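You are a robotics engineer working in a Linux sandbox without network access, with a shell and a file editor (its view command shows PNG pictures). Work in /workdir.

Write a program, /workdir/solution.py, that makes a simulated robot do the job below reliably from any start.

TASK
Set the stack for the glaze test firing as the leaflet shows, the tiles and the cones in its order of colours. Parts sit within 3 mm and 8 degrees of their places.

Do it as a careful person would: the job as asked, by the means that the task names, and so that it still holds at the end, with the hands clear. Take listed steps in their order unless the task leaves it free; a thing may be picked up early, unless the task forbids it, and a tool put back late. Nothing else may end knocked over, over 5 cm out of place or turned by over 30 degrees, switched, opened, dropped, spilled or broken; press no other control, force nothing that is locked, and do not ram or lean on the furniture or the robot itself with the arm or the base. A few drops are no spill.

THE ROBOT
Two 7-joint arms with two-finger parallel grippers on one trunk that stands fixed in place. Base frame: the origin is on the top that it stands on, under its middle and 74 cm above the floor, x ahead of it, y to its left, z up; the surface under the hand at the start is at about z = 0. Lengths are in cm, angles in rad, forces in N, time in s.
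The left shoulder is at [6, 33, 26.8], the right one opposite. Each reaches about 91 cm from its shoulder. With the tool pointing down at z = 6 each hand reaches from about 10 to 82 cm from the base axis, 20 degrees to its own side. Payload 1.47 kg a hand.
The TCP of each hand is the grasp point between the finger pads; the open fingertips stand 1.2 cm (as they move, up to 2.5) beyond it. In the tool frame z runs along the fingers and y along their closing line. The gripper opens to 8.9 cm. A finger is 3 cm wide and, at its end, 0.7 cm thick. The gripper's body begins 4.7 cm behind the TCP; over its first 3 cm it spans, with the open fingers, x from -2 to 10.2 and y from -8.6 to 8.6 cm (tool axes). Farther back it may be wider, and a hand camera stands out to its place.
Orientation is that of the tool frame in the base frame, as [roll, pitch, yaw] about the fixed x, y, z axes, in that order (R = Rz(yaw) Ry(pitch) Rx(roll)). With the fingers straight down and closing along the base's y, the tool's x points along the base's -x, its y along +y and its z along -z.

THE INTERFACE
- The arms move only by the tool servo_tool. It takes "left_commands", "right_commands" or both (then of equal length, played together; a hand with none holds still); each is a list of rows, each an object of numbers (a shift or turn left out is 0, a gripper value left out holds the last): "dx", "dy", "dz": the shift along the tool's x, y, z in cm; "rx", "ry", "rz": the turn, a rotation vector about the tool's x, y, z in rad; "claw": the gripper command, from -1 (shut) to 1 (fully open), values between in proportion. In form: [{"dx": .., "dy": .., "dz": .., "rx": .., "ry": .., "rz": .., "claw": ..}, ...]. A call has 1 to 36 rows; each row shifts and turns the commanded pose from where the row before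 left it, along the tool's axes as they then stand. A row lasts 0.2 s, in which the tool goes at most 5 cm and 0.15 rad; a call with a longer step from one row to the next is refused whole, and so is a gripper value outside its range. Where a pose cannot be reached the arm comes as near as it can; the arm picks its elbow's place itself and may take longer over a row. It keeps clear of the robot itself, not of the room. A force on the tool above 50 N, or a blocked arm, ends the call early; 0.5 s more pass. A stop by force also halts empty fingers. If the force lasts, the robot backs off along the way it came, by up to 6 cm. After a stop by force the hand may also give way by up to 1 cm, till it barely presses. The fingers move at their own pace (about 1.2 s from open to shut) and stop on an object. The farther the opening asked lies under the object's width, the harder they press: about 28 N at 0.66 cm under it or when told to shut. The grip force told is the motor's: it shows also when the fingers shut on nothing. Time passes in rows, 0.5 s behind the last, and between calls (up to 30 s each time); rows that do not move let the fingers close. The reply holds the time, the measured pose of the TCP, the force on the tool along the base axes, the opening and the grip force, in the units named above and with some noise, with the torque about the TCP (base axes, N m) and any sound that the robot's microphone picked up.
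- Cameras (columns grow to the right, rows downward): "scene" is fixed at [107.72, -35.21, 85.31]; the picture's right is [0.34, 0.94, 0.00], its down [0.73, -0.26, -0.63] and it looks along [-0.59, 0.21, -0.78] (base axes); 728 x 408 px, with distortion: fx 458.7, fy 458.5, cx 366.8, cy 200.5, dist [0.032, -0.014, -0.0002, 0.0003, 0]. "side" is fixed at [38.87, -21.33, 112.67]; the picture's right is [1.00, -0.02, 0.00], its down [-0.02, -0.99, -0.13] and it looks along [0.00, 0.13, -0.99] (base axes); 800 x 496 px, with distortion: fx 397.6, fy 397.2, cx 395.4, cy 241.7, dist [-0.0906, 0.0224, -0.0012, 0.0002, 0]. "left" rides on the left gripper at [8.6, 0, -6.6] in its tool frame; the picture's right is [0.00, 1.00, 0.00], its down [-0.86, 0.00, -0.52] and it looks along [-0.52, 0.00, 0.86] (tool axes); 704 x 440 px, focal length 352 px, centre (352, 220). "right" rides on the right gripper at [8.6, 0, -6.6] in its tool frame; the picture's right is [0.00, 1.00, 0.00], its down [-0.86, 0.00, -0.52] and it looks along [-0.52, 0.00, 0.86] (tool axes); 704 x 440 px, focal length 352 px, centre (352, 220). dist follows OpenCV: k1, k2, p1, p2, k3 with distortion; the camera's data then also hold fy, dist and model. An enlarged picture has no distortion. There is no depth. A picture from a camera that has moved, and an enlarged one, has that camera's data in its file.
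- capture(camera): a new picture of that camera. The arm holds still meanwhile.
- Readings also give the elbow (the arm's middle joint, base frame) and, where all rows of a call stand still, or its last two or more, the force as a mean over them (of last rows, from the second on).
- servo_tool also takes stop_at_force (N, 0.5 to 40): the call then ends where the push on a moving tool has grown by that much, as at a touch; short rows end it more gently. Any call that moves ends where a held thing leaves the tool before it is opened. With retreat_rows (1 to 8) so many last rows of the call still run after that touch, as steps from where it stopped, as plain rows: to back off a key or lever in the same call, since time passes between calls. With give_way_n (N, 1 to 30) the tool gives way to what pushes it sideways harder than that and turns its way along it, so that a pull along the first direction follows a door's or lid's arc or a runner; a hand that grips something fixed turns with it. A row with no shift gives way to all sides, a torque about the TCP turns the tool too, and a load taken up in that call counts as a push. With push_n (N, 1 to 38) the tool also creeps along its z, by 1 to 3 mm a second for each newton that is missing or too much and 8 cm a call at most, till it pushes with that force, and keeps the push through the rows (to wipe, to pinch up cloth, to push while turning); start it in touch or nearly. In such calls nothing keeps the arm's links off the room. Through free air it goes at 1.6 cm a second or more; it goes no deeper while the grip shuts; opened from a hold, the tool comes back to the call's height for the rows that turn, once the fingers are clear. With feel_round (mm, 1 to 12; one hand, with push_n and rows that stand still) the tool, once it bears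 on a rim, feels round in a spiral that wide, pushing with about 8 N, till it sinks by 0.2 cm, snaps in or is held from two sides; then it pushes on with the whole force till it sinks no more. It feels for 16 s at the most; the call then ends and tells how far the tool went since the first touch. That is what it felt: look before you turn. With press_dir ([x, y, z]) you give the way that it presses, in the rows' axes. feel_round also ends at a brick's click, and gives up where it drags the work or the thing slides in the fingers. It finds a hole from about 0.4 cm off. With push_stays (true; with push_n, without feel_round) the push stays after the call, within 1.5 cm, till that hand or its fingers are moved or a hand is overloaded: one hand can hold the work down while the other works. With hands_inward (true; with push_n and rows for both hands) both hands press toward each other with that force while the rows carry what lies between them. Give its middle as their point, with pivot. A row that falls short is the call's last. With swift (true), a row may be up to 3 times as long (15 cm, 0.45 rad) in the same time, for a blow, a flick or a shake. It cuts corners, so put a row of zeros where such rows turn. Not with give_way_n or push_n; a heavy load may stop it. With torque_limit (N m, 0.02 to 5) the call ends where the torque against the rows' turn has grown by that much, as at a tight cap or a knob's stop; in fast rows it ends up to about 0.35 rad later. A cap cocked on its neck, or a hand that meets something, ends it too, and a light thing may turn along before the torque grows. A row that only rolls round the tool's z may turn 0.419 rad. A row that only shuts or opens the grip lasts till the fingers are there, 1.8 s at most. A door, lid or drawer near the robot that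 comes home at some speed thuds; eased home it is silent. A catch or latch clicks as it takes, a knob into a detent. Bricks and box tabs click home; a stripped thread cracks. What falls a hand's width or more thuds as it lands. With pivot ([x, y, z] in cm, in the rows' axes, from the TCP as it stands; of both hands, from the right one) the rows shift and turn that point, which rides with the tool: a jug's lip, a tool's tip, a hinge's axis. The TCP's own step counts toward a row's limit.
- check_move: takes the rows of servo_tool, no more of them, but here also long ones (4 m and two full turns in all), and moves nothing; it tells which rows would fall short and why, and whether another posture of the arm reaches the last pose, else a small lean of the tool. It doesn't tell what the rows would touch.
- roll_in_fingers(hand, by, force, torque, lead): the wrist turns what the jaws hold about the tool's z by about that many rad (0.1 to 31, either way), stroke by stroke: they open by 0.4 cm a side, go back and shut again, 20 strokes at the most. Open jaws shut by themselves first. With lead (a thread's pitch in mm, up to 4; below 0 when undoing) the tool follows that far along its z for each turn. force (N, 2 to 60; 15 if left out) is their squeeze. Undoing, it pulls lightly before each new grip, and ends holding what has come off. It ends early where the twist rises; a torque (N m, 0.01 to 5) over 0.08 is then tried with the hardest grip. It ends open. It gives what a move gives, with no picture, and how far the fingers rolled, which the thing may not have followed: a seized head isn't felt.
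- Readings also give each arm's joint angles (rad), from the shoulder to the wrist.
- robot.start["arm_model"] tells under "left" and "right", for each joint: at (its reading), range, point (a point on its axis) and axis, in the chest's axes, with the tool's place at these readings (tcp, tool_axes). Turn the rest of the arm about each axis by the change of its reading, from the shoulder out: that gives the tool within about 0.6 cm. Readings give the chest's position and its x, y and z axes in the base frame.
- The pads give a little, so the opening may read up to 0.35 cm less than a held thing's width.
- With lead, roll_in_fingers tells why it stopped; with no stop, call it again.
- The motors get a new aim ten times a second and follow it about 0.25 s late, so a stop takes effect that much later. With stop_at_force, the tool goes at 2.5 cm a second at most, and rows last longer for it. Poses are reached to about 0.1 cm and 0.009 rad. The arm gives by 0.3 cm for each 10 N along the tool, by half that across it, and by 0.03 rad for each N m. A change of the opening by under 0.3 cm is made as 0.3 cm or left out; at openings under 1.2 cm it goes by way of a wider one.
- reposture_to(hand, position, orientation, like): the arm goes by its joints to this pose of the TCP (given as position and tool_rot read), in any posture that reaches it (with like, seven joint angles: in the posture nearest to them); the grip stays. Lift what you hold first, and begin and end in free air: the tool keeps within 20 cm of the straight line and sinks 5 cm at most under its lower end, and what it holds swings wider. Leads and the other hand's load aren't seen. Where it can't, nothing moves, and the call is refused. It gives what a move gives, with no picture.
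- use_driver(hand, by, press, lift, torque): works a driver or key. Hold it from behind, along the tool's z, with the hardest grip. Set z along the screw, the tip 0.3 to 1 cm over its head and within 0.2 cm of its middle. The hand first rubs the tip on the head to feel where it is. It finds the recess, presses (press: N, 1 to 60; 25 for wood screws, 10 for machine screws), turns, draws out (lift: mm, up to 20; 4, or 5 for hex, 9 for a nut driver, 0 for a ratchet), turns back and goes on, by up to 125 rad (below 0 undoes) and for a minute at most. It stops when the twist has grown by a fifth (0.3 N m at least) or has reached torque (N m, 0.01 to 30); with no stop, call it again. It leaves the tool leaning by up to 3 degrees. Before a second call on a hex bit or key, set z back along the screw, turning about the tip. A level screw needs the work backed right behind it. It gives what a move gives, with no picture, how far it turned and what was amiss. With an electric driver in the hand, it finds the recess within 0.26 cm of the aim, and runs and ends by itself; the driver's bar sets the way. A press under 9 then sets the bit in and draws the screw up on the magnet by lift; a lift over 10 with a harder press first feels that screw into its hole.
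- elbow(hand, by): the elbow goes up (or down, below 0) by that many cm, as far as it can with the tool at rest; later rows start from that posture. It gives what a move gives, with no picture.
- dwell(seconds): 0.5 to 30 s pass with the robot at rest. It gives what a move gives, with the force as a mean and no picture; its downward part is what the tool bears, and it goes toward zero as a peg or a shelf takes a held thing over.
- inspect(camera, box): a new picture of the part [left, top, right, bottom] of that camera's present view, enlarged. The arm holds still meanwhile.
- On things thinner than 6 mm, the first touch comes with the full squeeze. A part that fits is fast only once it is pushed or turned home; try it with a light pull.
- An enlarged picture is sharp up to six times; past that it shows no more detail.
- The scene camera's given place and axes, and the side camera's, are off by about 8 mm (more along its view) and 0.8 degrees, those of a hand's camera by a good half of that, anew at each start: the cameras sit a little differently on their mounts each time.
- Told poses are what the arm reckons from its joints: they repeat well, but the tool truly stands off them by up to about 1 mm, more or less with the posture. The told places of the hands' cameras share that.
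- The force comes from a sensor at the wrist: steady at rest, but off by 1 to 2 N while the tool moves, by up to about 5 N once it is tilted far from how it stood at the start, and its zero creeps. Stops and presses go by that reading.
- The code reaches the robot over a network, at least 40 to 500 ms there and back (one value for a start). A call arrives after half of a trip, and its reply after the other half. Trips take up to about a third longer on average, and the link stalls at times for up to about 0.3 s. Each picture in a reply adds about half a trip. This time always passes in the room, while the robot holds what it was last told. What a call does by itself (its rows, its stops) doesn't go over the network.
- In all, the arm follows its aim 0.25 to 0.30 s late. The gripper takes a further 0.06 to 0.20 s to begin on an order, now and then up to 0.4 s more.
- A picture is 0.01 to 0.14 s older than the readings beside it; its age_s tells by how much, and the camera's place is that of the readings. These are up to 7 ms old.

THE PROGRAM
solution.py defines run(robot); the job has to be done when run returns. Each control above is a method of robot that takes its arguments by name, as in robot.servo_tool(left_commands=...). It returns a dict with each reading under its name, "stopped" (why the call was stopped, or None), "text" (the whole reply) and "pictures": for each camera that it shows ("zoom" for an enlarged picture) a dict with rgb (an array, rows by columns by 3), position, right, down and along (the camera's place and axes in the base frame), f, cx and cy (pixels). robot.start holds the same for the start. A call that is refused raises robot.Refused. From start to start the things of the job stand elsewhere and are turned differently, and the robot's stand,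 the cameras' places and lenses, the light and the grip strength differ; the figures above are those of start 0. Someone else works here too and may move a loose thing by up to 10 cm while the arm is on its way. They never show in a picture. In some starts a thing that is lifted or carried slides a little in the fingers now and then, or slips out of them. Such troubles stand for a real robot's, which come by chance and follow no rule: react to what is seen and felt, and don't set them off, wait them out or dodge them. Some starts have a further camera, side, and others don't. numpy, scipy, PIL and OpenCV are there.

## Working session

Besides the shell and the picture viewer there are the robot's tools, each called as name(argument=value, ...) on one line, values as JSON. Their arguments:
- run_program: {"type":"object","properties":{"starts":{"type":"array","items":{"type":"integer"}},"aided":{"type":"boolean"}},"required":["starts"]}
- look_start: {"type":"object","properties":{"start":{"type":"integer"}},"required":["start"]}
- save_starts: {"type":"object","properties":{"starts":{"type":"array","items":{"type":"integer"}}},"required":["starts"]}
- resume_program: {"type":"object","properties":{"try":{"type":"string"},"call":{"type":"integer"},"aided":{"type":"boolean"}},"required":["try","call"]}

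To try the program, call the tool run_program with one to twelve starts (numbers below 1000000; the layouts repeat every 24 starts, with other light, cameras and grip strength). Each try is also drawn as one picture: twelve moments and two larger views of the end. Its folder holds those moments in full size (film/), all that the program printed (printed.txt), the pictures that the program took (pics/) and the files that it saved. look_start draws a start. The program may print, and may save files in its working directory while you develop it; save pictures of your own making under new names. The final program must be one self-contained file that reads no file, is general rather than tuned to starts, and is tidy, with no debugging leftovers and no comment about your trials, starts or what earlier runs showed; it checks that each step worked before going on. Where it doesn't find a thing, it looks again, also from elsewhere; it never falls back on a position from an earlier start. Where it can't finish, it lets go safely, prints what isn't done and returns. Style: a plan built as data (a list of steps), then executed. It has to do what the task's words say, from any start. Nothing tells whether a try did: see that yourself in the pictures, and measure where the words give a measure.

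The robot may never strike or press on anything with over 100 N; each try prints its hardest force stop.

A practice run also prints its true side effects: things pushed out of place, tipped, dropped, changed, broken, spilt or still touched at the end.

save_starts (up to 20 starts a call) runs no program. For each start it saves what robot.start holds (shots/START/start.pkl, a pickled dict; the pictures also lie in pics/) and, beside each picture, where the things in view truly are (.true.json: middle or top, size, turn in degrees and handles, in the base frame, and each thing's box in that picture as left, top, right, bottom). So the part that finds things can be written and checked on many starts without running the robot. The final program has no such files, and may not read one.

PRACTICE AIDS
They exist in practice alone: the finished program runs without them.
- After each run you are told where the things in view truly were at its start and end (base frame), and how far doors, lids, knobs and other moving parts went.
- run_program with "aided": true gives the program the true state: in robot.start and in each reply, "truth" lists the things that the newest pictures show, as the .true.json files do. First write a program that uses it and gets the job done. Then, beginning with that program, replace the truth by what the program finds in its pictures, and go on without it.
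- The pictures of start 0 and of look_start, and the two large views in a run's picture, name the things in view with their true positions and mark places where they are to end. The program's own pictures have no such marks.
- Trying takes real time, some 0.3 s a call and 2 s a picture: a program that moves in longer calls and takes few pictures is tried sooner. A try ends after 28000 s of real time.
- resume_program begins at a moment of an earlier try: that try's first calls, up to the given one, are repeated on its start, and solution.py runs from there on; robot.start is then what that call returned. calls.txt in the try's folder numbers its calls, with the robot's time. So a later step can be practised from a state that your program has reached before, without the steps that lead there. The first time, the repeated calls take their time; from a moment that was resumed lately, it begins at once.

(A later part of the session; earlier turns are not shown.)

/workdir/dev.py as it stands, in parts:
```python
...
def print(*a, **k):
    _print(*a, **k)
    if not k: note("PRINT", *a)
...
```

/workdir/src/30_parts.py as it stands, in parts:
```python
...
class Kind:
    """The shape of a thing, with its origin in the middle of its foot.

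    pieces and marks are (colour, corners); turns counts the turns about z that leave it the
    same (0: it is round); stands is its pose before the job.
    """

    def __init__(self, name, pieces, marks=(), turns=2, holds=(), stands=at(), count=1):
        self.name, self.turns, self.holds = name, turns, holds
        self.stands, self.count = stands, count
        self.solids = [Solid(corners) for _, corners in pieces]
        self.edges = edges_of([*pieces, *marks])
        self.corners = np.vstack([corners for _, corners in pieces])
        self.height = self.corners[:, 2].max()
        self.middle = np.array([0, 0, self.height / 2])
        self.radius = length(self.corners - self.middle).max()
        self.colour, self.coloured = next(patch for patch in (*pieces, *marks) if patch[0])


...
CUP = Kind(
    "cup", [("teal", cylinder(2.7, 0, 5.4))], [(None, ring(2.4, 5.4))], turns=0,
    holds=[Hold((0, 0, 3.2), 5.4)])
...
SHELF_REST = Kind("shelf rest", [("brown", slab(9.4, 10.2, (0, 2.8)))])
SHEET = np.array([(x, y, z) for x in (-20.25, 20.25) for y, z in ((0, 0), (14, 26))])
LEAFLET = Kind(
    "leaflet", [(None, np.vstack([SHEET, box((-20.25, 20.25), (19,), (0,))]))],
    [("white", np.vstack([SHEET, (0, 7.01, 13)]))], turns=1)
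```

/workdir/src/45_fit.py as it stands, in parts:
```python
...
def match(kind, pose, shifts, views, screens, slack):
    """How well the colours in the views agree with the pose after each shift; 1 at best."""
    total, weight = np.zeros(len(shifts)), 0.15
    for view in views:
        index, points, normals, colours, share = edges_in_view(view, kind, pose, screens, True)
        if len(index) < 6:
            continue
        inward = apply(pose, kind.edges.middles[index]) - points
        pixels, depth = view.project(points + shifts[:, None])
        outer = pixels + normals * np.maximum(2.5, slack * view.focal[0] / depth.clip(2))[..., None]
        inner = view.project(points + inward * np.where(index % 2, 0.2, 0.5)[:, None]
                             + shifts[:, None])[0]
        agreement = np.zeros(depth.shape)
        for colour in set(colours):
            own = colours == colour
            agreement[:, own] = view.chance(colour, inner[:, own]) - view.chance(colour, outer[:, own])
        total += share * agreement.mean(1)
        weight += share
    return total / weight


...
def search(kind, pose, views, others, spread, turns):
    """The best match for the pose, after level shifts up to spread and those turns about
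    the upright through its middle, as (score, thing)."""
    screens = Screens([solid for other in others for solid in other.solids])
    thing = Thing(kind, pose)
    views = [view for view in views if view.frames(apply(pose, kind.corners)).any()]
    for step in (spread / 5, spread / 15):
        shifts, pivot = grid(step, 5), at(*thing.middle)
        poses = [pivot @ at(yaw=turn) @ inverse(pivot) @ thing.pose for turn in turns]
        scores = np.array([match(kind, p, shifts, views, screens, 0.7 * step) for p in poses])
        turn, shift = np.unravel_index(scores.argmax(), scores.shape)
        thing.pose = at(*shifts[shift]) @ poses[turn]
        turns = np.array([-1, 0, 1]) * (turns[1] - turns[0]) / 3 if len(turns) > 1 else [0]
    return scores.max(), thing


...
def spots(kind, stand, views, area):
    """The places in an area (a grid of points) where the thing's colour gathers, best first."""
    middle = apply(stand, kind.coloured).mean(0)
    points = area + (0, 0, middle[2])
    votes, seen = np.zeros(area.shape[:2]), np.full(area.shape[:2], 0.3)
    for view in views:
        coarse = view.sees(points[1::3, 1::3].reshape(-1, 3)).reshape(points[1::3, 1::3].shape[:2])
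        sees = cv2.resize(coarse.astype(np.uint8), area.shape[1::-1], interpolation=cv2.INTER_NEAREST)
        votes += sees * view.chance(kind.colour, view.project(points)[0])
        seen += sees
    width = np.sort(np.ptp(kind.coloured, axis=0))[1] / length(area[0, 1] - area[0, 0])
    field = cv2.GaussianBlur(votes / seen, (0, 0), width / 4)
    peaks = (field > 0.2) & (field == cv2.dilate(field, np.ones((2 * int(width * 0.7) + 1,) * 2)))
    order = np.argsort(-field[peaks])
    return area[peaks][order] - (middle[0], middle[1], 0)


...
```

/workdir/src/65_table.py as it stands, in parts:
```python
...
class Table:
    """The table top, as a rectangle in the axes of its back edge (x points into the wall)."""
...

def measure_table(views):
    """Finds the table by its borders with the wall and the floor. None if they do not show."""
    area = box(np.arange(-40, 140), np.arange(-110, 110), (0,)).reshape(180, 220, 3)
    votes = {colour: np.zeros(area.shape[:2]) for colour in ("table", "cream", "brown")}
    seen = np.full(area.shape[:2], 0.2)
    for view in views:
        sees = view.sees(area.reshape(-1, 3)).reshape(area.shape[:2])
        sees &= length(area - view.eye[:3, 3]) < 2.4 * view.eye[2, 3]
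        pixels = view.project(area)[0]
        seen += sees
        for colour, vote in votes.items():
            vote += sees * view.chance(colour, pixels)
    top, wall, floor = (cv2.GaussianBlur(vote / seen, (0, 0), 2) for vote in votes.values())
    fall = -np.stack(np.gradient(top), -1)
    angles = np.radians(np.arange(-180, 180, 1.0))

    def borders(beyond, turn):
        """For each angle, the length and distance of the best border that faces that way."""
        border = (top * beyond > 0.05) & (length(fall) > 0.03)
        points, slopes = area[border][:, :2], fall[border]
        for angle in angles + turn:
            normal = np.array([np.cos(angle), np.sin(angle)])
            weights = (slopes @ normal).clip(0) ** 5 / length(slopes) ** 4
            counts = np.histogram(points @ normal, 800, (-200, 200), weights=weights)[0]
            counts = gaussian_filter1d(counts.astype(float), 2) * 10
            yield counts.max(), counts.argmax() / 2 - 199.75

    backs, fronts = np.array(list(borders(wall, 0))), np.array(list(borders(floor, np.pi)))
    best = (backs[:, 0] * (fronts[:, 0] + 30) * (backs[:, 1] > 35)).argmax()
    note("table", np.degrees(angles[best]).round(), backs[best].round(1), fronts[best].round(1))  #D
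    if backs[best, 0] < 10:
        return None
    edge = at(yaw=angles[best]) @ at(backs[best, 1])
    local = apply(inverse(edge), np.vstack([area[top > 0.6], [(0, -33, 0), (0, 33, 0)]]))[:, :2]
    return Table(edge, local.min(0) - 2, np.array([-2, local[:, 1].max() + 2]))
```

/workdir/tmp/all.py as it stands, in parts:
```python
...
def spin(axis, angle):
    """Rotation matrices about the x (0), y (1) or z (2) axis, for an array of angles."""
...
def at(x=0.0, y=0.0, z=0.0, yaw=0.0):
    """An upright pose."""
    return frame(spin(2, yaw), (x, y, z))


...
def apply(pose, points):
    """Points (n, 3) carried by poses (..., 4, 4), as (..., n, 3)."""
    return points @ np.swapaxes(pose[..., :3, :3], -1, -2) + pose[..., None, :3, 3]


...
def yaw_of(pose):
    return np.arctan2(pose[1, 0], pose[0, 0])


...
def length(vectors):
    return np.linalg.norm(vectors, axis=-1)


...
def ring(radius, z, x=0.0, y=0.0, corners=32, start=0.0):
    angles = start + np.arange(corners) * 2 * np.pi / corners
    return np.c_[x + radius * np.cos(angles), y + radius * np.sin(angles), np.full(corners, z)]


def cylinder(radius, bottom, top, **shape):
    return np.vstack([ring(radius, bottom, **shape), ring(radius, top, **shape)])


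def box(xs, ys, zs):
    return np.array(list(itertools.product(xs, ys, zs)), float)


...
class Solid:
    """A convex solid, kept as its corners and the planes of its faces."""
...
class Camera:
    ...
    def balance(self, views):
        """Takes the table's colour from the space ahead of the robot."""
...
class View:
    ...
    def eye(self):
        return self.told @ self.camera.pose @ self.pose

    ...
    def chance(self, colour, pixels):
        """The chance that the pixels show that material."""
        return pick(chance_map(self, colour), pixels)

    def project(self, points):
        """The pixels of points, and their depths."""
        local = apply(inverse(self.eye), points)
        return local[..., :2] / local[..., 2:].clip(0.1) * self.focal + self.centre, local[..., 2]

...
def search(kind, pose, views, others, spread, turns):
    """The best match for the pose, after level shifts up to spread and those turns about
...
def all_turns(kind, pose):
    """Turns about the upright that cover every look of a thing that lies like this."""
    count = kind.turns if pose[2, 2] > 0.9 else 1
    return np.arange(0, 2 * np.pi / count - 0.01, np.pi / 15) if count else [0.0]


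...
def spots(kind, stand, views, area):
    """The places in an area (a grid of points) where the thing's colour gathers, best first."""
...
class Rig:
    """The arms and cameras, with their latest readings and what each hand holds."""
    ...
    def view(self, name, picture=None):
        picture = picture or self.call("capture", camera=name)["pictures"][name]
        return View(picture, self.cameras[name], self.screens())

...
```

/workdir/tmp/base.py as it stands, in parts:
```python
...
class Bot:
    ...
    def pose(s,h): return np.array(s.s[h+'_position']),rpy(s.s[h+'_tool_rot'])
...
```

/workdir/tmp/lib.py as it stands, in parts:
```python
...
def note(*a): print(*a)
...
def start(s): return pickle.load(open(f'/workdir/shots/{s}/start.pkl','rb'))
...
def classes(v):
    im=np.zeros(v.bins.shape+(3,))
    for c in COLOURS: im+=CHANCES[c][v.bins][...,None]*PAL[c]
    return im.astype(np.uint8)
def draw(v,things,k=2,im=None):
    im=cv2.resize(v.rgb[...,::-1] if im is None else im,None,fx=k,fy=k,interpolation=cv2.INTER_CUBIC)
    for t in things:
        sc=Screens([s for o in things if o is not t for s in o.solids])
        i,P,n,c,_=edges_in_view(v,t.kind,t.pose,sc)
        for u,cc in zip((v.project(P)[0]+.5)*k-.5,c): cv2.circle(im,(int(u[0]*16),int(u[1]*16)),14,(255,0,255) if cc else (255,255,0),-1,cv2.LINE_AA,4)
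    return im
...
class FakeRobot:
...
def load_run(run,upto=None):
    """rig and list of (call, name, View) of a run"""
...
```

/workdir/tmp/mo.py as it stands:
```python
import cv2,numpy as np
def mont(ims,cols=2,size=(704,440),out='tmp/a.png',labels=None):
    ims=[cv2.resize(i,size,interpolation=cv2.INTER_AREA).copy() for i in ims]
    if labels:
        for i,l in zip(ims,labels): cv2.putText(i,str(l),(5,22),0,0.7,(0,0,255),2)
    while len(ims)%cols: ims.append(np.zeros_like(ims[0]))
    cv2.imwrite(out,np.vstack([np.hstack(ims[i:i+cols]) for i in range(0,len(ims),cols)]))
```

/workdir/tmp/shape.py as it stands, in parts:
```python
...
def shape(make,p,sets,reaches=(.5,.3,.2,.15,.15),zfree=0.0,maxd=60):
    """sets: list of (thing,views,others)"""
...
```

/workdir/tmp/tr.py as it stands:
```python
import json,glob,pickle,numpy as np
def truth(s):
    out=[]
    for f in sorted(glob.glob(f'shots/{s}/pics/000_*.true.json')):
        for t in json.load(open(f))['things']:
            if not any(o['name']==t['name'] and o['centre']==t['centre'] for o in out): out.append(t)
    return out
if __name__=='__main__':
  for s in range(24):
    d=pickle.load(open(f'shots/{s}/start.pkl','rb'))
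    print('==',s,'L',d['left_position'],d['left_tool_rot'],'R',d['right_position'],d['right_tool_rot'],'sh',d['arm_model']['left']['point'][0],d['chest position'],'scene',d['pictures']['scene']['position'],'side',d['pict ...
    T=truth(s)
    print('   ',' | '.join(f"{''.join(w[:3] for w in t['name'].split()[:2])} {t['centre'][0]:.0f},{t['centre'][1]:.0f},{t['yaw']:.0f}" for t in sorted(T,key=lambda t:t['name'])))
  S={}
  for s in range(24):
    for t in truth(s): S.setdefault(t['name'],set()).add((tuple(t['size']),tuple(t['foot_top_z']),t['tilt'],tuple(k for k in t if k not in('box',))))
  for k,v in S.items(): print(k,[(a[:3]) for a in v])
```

View /workdir/tmp/a.png

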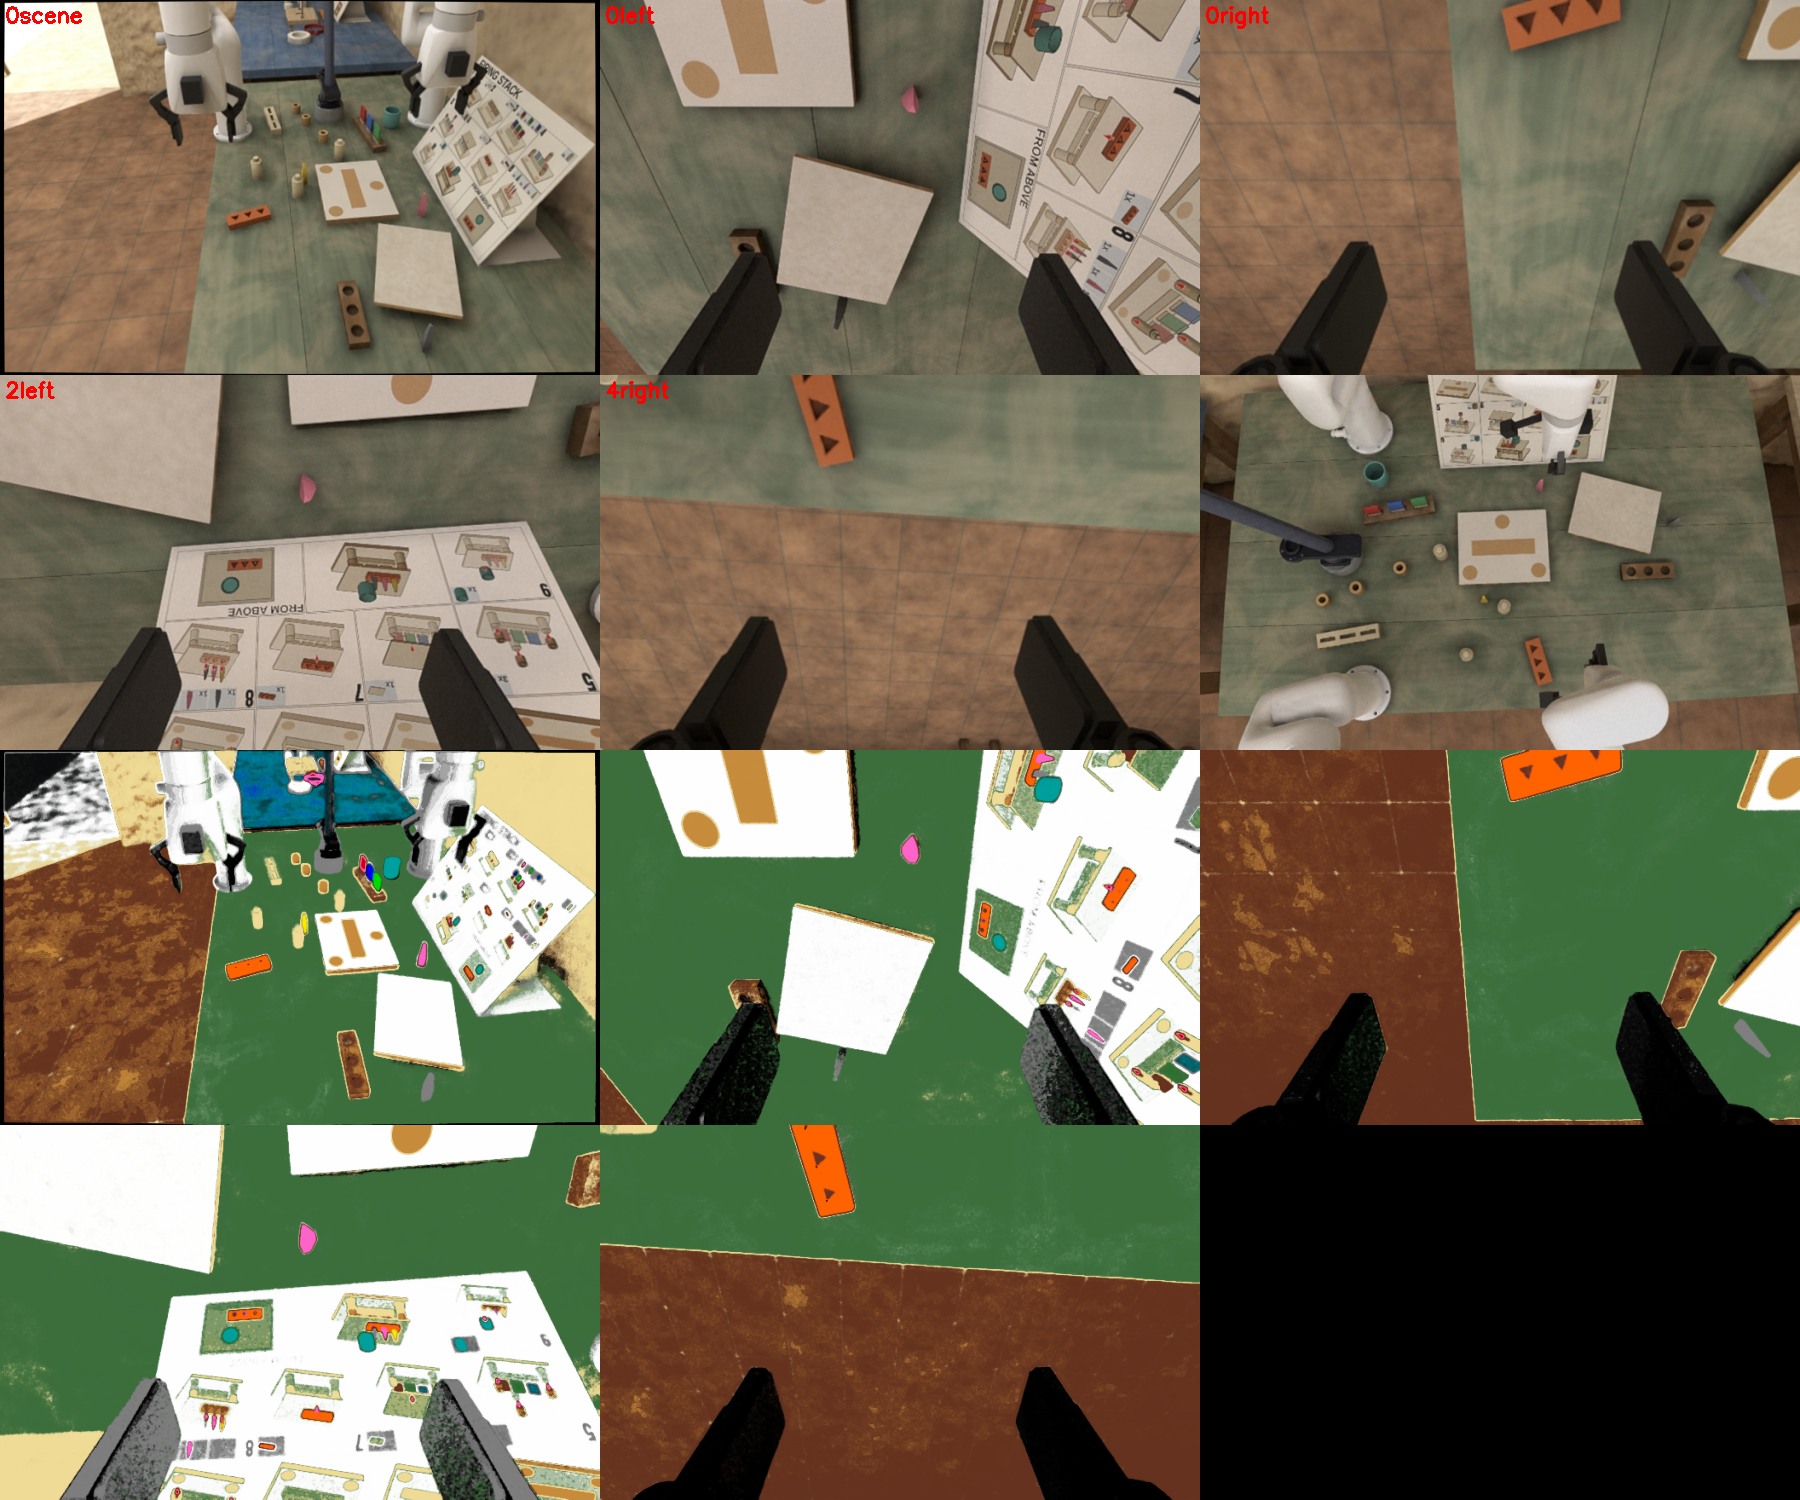

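```bash
cd /workdir && python - <<'EOF'
s=open('src/45_fit.py').read()
s=s.replace("""        inner = view.project(points + inward * np.where(index % 2, 0.2, 0.5)[:, None]
                             + shifts[:, None])[0]
""","""        depths = np.minimum(np.where(index % 2, 1.5, 4) * slack / length(inward), 0.5)
        inner = view.project(points + inward * depths[:, None] + shifts[:, None])[0]
""")
s=s.replace("""    for step in (spread / 5, spread / 15):
        shifts""","""    for step in spread / 5 / 3 ** np.arange(2 + (spread > 6)):
        shifts""")
s=s.replace("""    field = cv2.GaussianBlur(votes / seen, (0, 0), width / 4)
    peaks = (field > 0.2) &""","""    field, around = (cv2.GaussianBlur(votes / seen, (0, 0), width * k) for k in (0.25, 1.5))
    field -= around
    peaks = (field > 0.15) &""")
open('src/45_fit.py','w').write(s)
s=open('src/30_parts.py').read()
s=s.replace("((0, 0), (14, 26))","((0, 0.4), (13.8, 27.2))").replace("(0, 7.01, 13)","(0, 6.91, 13.8)")
s=s.replace('[("teal", cylinder(2.7, 0, 5.4))], [(None, ring(2.4, 5.4))]','[("teal", np.vstack([ring(2.49, 0), ring(2.72, 5.4)]))], [(None, ring(2.28, 5.4))]')
open('src/30_parts.py','w').write(s)
EOF
python tmp/t14.py
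```

```text
table 0.0 [63.3 76.8] [100.5   8.2]
cup [(array([15.417,  0.802,  0.05 ]), 0.0, 1.5733344744141458)] 0.8370633125305176
tile rack [(array([ 23.292, -33.132,  -0.07 ]), 89.94291309888541, 0.8566859567282097)] 2.8231327533721924
cone stand [(array([ 48.943, -71.929,  -0.031]), -0.0498050634500308, 0.7221905984549367)] 2.6129424571990967
0.6329497117064724 [50.106 -2.867  0.   ] -89.33333333333337
table 90.0 [55.  46.8] [92.7 37.8]
cup [(array([ 8.938, 19.618,  0.014]), 0.0, 1.7170508684251429)] 0.8168895244598389
tile rack [(array([112.279, -22.842,   0.02 ]), 89.89879252834271, 0.9354185473924725)] 2.3375167846679688
cone stand [(array([ 90.133, -39.97 ,  -0.006]), -0.1624972331799154, 0.7288013194839245)] 3.2666375637054443
0.746458891620514 [44.702 21.598  0.   ] 0.0
cup [2.726 5.406 2.262 2.488] +- [0.004 0.009 0.005 0.009] share 0.833 4770
rack [18.124  4.435  1.861] +- [0.054 0.015 0.022] share 0.494 1791
stand [13.06   4.273  1.795] +- [0.088 0.068 0.067] share 0.372 853
leaflet [42.095 15.04  26.576  0.46 ] +- [0.014 0.021 0.018 0.016] share 0.944 2135
[50.22  -3.914  0.   ] -89.96841765297911
[45.796 21.902  0.   ] 0.6875343843837202
```

View /workdir/tmp/a.png

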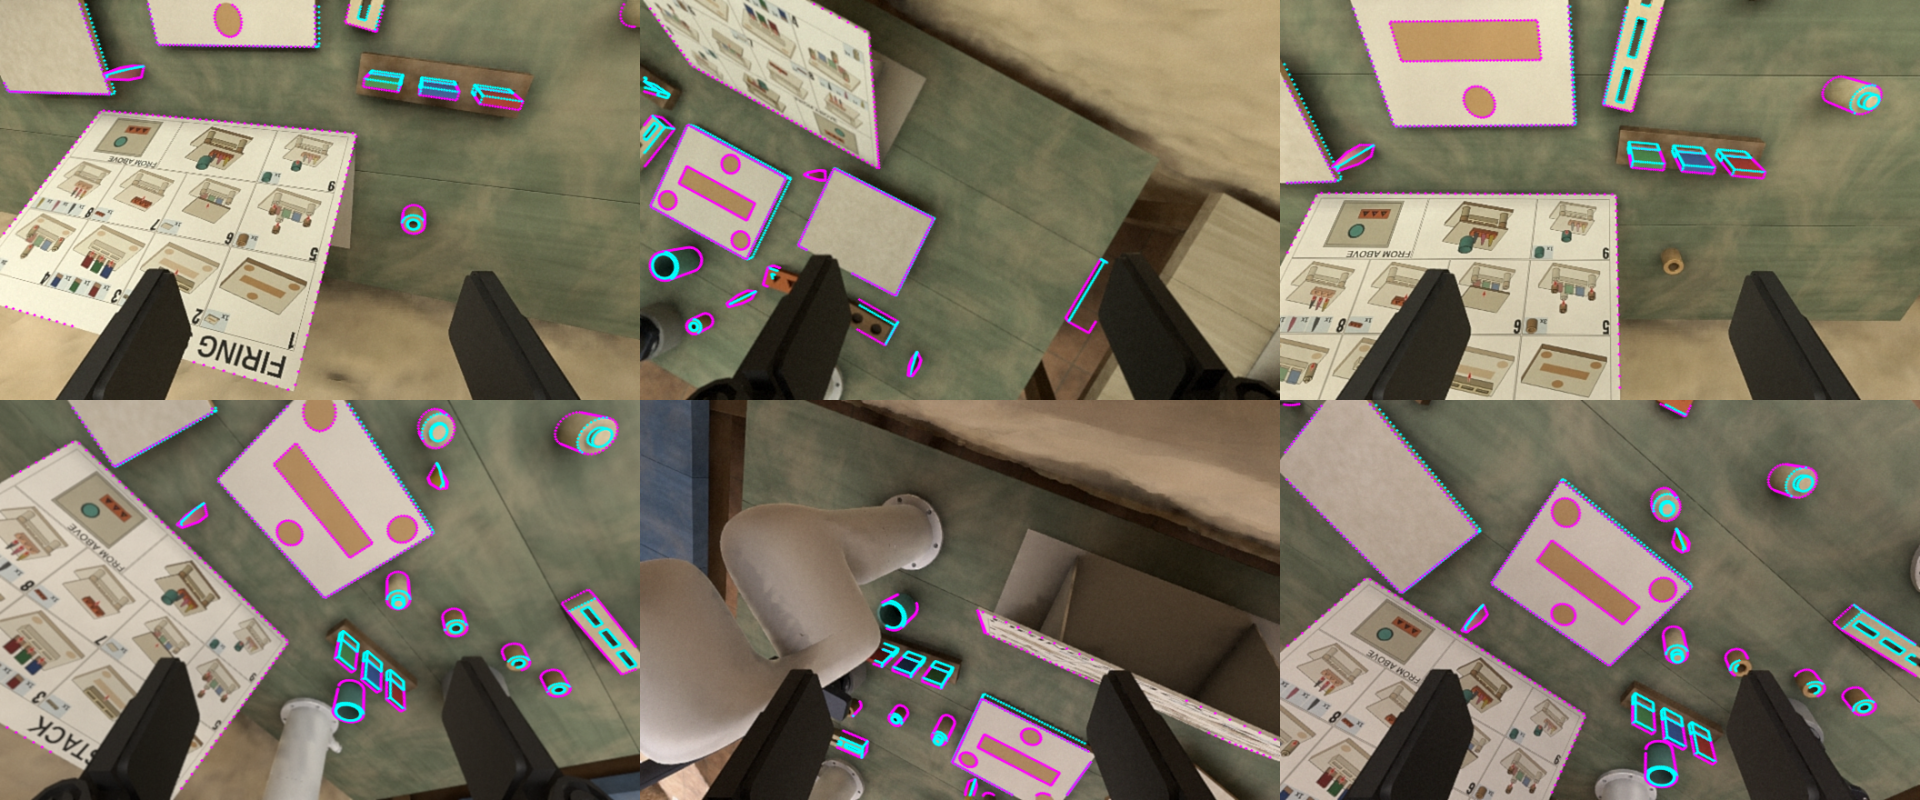

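```bash
cd /workdir && python - <<'EOF'
s=open('src/30_parts.py').read()
a=s.index("SHEET = np.array")
s=s[:a]+'''SHEET = np.array([(x, y, z) for x in (-21.05, 21.05) for y, z in ((0, 0.45), (15.05, 26.55))])
LEAFLET = Kind(
    "leaflet", [("white", np.vstack([SHEET, SHEET.mean(0) + (0, 0.01, 0)]))], turns=1,
    bulk=[np.vstack([SHEET, box((-21, 21), (0, 20), (0,))])])


'''
s=s.replace('''    pieces and marks are (colour, corners); turns counts the turns about z that leave it the
    same (0: it is round); stands is its pose before the job.
    """

    def __init__(self, name, pieces, marks=(), turns=2, holds=(), stands=at(), count=1):
        self.name, self.turns, self.holds = name, turns, holds
        self.stands, self.count = stands, count
        self.solids = [Solid(corners) for _, corners in pieces]
''','''    pieces and marks are (colour, corners), and bulk is what takes up room if the pieces do
    not. turns counts the turns about z that leave it the same (0: it is round); stands is its
    pose before the job.
    """

    def __init__(self, name, pieces, marks=(), turns=2, holds=(), stands=at(), count=1, bulk=()):
        self.name, self.turns, self.holds = name, turns, holds
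        self.stands, self.count = stands, count
        self.solids = [Solid(corners) for corners in bulk or [corners for _, corners in pieces]]
''')
open('src/30_parts.py','w').write(s)
EOF
cat > tmp/t8.py <<'EOF'
from lib import *
ims=[]
area=box(np.arange(-20,120,1.5),np.arange(-90,90,1.5),(0,)).reshape(-1,120,3)
for s in range(24):
    rig=Rig(FakeRobot(start(s)))
    vs=[rig.view(n,rig.robot.start['pictures'][n]) for n in rig.cameras]
    for v in vs: v.camera.balance([v])
    vs=[v for v in vs if v.camera.table is not None]
    t=time.time()
    R=[search(LEAFLET,at(*p),vs,[],.6*LEAFLET.radius,all_turns(LEAFLET,at())) for p in spots(LEAFLET,at(),vs,area)[:4]]
    R.sort(key=lambda r:-r[0])
    print(s,len(vs),[(round(sc,2),*th.pose[:2,3].round(1),np.degrees(yaw_of(th.pose)).round()) for sc,th in R],round(time.time()-t,1))
    if R: ims.append(draw(vs[0],[R[0][1]],1))
mont(ims,5,(400,224))
EOF
python tmp/t8.py
```

```text
0 3 [(0.58, 47.6, 22.8, 0.0), (0.19, -0.7, -31.2, 89.0)] 0.4
1 3 [(0.45, 54.7, 2.8, -89.0), (0.12, 7.3, -48.0, 89.0)] 0.4
2 3 [(0.4, 49.5, 3.5, -89.0), (0.13, 30.8, -41.0, -77.0), (0.11, 25.1, -1.3, -169.0)] 0.6
3 3 [(0.18, 58.4, -8.6, -63.0), (0.17, 6.2, -19.3, -97.0)] 0.4
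4 3 [(0.67, 52.5, -24.9, -85.0)] 0.3
5 3 [(0.48, 52.5, -3.8, -89.0)] 0.4
6 3 [(0.53, 51.7, -3.8, -88.0), (0.24, -3.6, 28.0, -77.0)] 0.5
7 3 [(0.33, 53.6, -2.0, -85.0), (0.31, 31.2, -9.4, 148.0)] 0.5
8 3 [(0.54, 62.7, 23.9, -1.0), (0.19, 3.9, -26.9, 164.0), (0.09, 91.4, 4.3, -161.0)] 0.6
9 3 [(0.49, 68.3, 23.1, 7.0), (0.24, 103.2, 16.0, 172.0)] 0.5
10 3 [(0.44, 60.2, 24.2, 5.0), (0.19, 85.3, 0.2, 13.0)] 0.6
11 3 [(0.62, 52.9, 3.6, -88.0), (0.04, -1.2, 12.8, 101.0)] 0.5
12 3 [(0.53, 51.8, -6.3, -97.0)] 0.4
13 3 [(0.67, 41.4, 23.5, -1.0), (0.14, -6.2, -39.6, -7.0)] 0.5
14 3 [(0.2, 3.9, -25.0, 163.0), (0.13, 85.8, 7.9, -167.0), (0.12, 70.3, 26.6, 31.0)] 0.6
15 3 [(0.67, 51.7, -9.1, -87.0), (0.14, 7.7, -40.2, 75.0)] 0.4
16 3 [(0.36, 38.4, 43.3, -93.0), (0.33, -2.3, -17.2, 99.0), (0.11, 86.0, 1.4, -173.0)] 0.6
17 3 [(0.42, 13.6, -50.6, -32.0), (0.24, 79.9, -10.4, 96.0)] 0.4
18 3 [(0.25, 5.0, -42.0, -13.0), (0.15, 70.0, 23.6, 33.0)] 0.4
19 3 [(0.3, -6.2, -40.0, 3.0), (0.19, 56.3, 20.8, 7.0)] 0.4
20 3 [(0.74, 52.2, 7.8, -96.0)] 0.4
21 3 [(0.53, 47.1, 21.6, 3.0), (0.26, -19.8, -93.3, 132.0)] 0.4
22 3 [(0.68, 53.1, 10.4, -95.0)] 0.4
23 3 [(0.2, 45.5, 1.8, -20.0), (0.2, 47.4, -32.6, -37.0)] 0.4
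```

View /workdir/tmp/a.png

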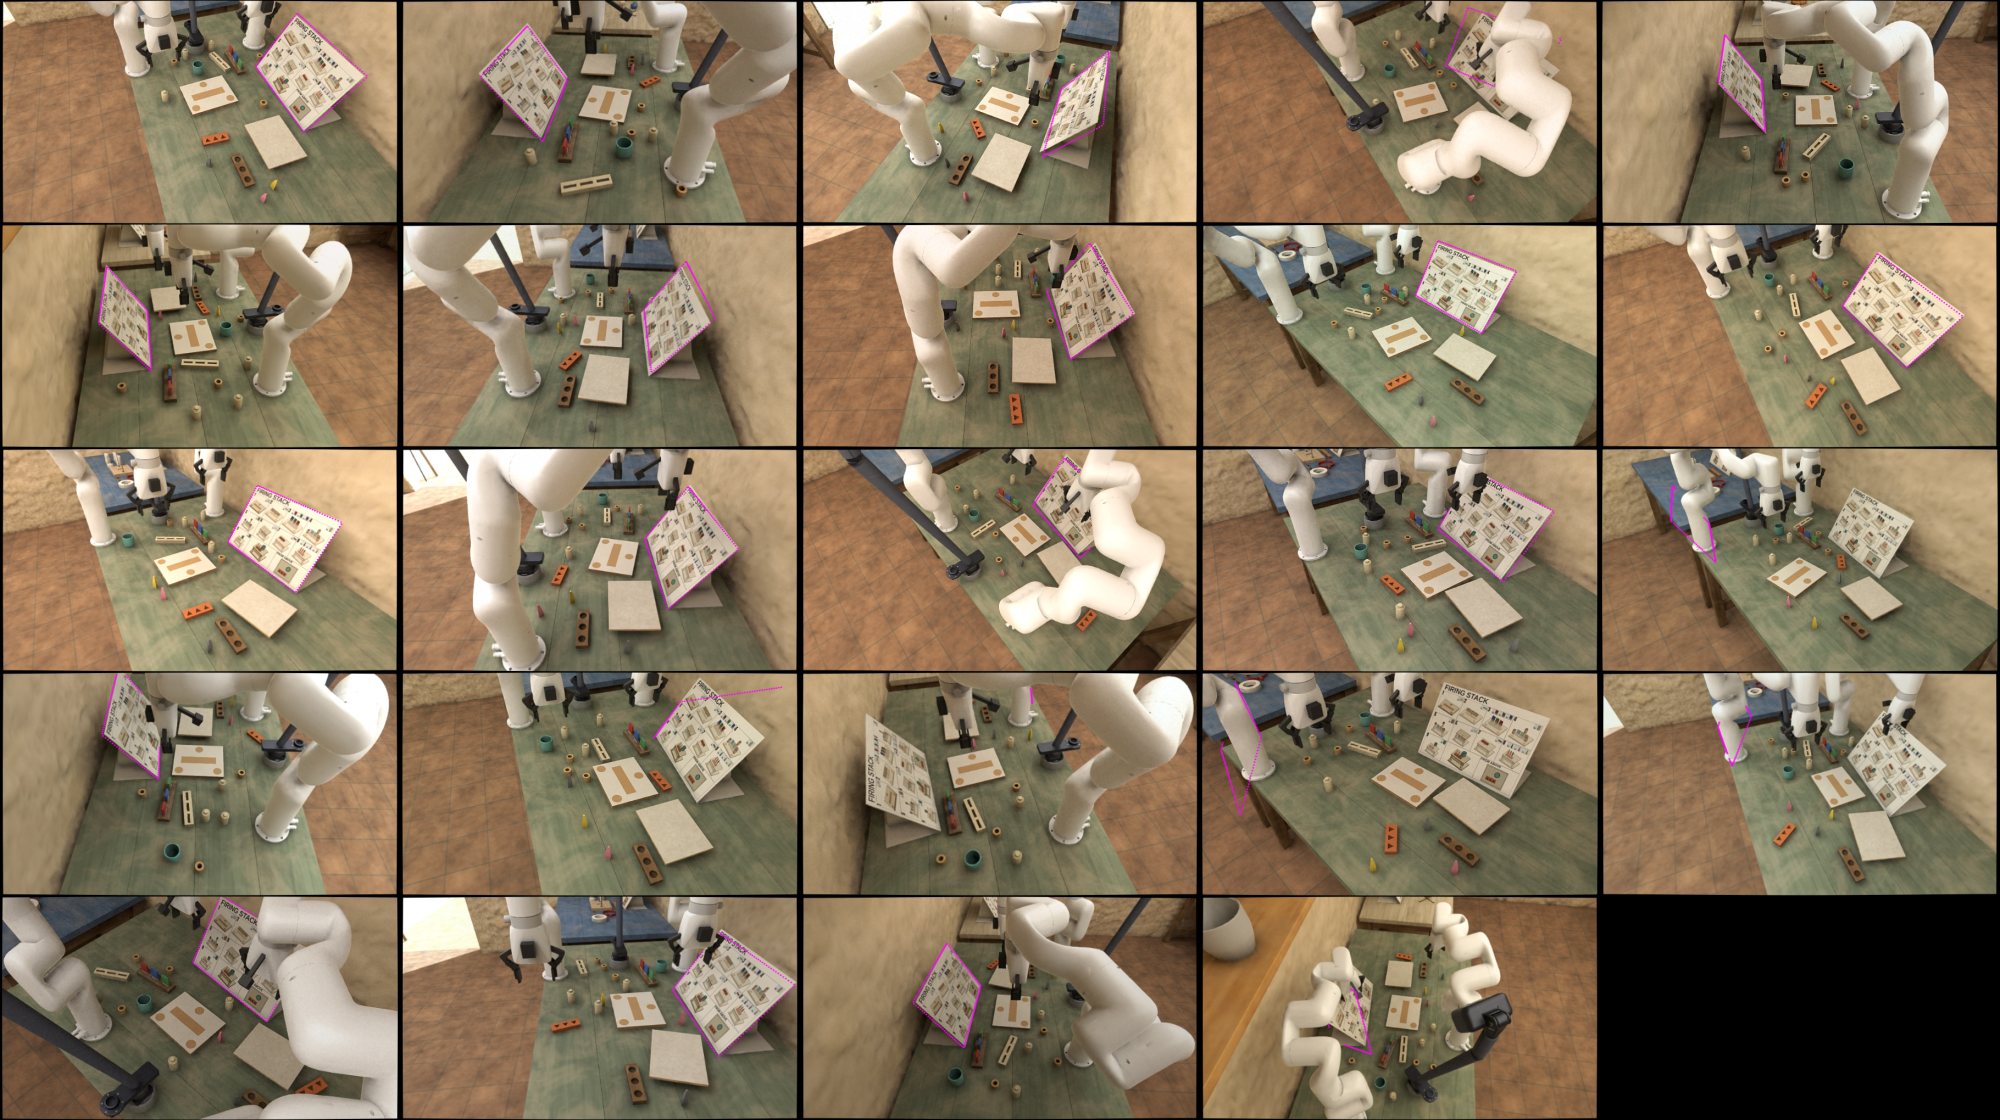

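```bash
cd /workdir && python - <<'EOF'
s=open('src/65_table.py').read()
a=s.index("def measure_table")
s=s[:a]+'''def measure_table(views):
    """Finds the table's top and the side on which the wall stands. None if that does not show."""
    area = box(np.arange(-50, 150), np.arange(-120, 120), (0,)).reshape(200, 240, 3)
    votes = {colour: np.zeros(area.shape[:2]) for colour in ("table", "cream", "brown")}
    seen = np.full(area.shape[:2], 0.1)
    for view in views:
        sees = view.sees(area.reshape(-1, 3)).reshape(area.shape[:2])
        sees &= length(area - view.eye[:3, 3]) < 3 * view.eye[2, 3]
        pixels = view.project(area)[0]
        seen += sees
        for colour, vote in votes.items():
            vote += sees * view.chance(colour, pixels)
    top, wall, floor = (cv2.GaussianBlur(vote / seen, (0, 0), 2) for vote in votes.values())
    fall = -np.stack(np.gradient(top), -1)
    border = (top * (wall + floor) > 0.1) & (length(fall) > 0.03)
    count, labels, sizes, _ = cv2.connectedComponentsWithStats(np.uint8(top > 0.5))
    inside = area[(labels > 0) & (sizes[labels, cv2.CC_STAT_AREA] > 300)]
    if len(inside) < 1000:
        return None

    def border_length(angle):
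        """The length of the longest straight border that faces that way."""
        normal = np.array([np.cos(angle), np.sin(angle)])
        weights = (fall[border] @ normal).clip(0) ** 5 / length(fall[border]) ** 4
        counts = np.histogram(area[border][:, :2] @ normal, 800, (-200, 200), weights=weights)[0]
        return gaussian_filter1d(counts.astype(float), 2).max()

    sides = np.radians(np.arange(90)[:, None] + (0, 90, 180, 270))
    options = []
    for angle in max(sides, key=lambda four: sum(border_length(a) ** 2 for a in four)):
        local = apply(at(yaw=-angle), inside)[:, :2]
        low, high = np.sort(local, axis=0)[[25, -25]]
        beyond = area @ spin(2, angle)[:, 0] - high[0]
        evidence = (wall - 2 * floor)[(beyond > 4) & (beyond < 40)].sum()
        options.append((evidence * (high[0] - low[0] < 100) * (high[0] > 38), angle, low, high))
    options.sort(key=lambda option: -option[0])
    evidence, angle, low, high = options[0]
    note("table", np.degrees(angle).round(), low.round(1), high.round(1), [round(o[0]) for o in options])  #D
    if evidence < 100 + 2 * max(options[1][0], 0):
        return None
    return Table(at(yaw=angle) @ at(high[0]), low - (high[0] - 1, -1), high - (high[0] + 1, 1))
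'''
open('src/65_table.py','w').write(s)
EOF
cat > tmp/t8.py <<'EOF'
from lib import *
for s in range(24):
    rig=Rig(FakeRobot(start(s)))
    vs=[rig.view(n,rig.robot.start['pictures'][n]) for n in rig.cameras]
    for v in vs: v.camera.balance([v])
    vs=[v for v in vs if v.camera.table is not None]
    t=time.time();print(s,end=' ')
    if measure_table(vs) is None: print('   NONE')
print(time.time()-t)
for r in ('008_start5','008_start21'):
    rig,vs=load_run(r)
    for n in (3,4,5,11,30): measure_table([v for _,_,v in vs[:n]])
EOF
python tmp/t8.py
```

```text
0 table 90.0 [ -37. -107.] [43. 24.] [1700, 0, 0, 0]
1 table 1.0 [ -5.2 -75.2] [76.9 66.7] [2955, 0, 0, 0]
2 table 1.0 [ -8.1 -61.3] [76.  69.2] [4099, 0, 0, 0]
3 table 0.0 [ -8. -73.] [75. 62.] [1551, 0, 0, 0]
4 table 0.0 [ -6. -87.] [74. 38.] [4196, 0, 0, 0]
5 table 1.0 [ -4.2 -71.2] [77.6 66.7] [4318, 0, 0, 0]
6 table 1.0 [ -5.7 -68.2] [75.  63.2] [3634, 0, 0, 0]
7 table 359.0 [ -6.1 -54.1] [76.6 74.8] [3409, 0, 0, 0]
8 table 90.0 [ -37. -129.] [45.  5.] [2069, 0, 0, 0]
9 table 90.0 [ -37. -123.] [47.  9.] [2431, 0, 0, 0]
10 table 90.0 [ -37. -113.] [46. 17.] [1748, 0, 0, 0]
11 table 0.0 [ -3. -46.] [77. 82.] [2792, 0, 0, 0]
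12 table 0.0 [ -6. -68.] [75. 66.] [1887, 0, 0, 0]
13 table 90.0 [ -38. -102.] [45. 28.] [1037, 0, 0, 0]
14 table 90.0 [ -37. -129.] [50.  9.] [2610, 0, 0, 0]
15 table 359.0 [ -5.6 -61.7] [76.1 63.2] [3146, 0, 0, 0]
16 table 90.0 [ -37. -110.] [45. 11.] [1569, 0, 0, 0]
17 table 0.0 [ -7. -71.] [74. 61.] [3173, 0, 0, 0]
18 table 89.0 [ -36.5 -116.7] [46.6 15.6] [1287, 0, 0, 0]
19 table 91.0 [ -39.3 -108.6] [43.3 18.4] [2316, 0, 0, -7577]
20 table 0.0 [  2. -64.] [76. 68.] [1645, 0, 0, 0]
21 table 90.0 [ -38. -109.] [40. 32.] [267, 0, 0, 0]
22 table 359.0 [ -4.9 -58.9] [75.  79.2] [5157, 0, 0, 0]
23 table 45.0 [ -25.5 -109.6] [81.3 15.6] [0, 0, 0, 0]
   NONE
0.3472025394439697
table 1.0 [ -4.2 -71.2] [77.6 66.7] [4328, 0, 0, 0]
table 1.0 [ -6.6 -71.2] [77.6 68.4] [4328, 0, 0, 0]
table 0.0 [ -7. -70.] [77. 69.] [4091, 0, 0, 0]
table 1.0 [ -8.  -70.8] [77.8 69.5] [4731, 0, 0, 0]
table 0.0 [ -8. -70.] [77. 70.] [4780, 0, 0, 0]
table 90.0 [ -38. -109.] [40. 32.] [259, 0, 0, 0]
table 90.0 [ -38. -109.] [44. 32.] [446, 0, 0, 0]
table 90.0 [ -37. -109.] [44. 32.] [446, 0, 0, 0]
table 90.0 [ -38. -110.] [46. 30.] [2328, 0, 0, 0]
table 90.0 [ -38. -110.] [46. 30.] [3583, 0, 0, 0]
```

```bash
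cd /workdir && cat > tmp/t15.py <<'EOF'
from lib import *
ims=[]
for s in (23,):
    rig=Rig(FakeRobot(start(s)))
    vs=[rig.view(n,rig.robot.start['pictures'][n]) for n in rig.cameras]
    for v in vs: v.camera.balance([v]);print(v.camera.table,v.eye[:3,3])
    ims+=[v.rgb[...,::-1] for v in vs]+[classes(v) for v in vs]
mont(ims,3,(600,375))
EOF
python tmp/t15.py
```

```text
[87. 84. 59.] [-24.24  27.14 125.05]
[176. 160. 139.] [40.68  2.57 32.29]
[94. 92. 68.] [ 35.18 -47.57  34.5 ]
```

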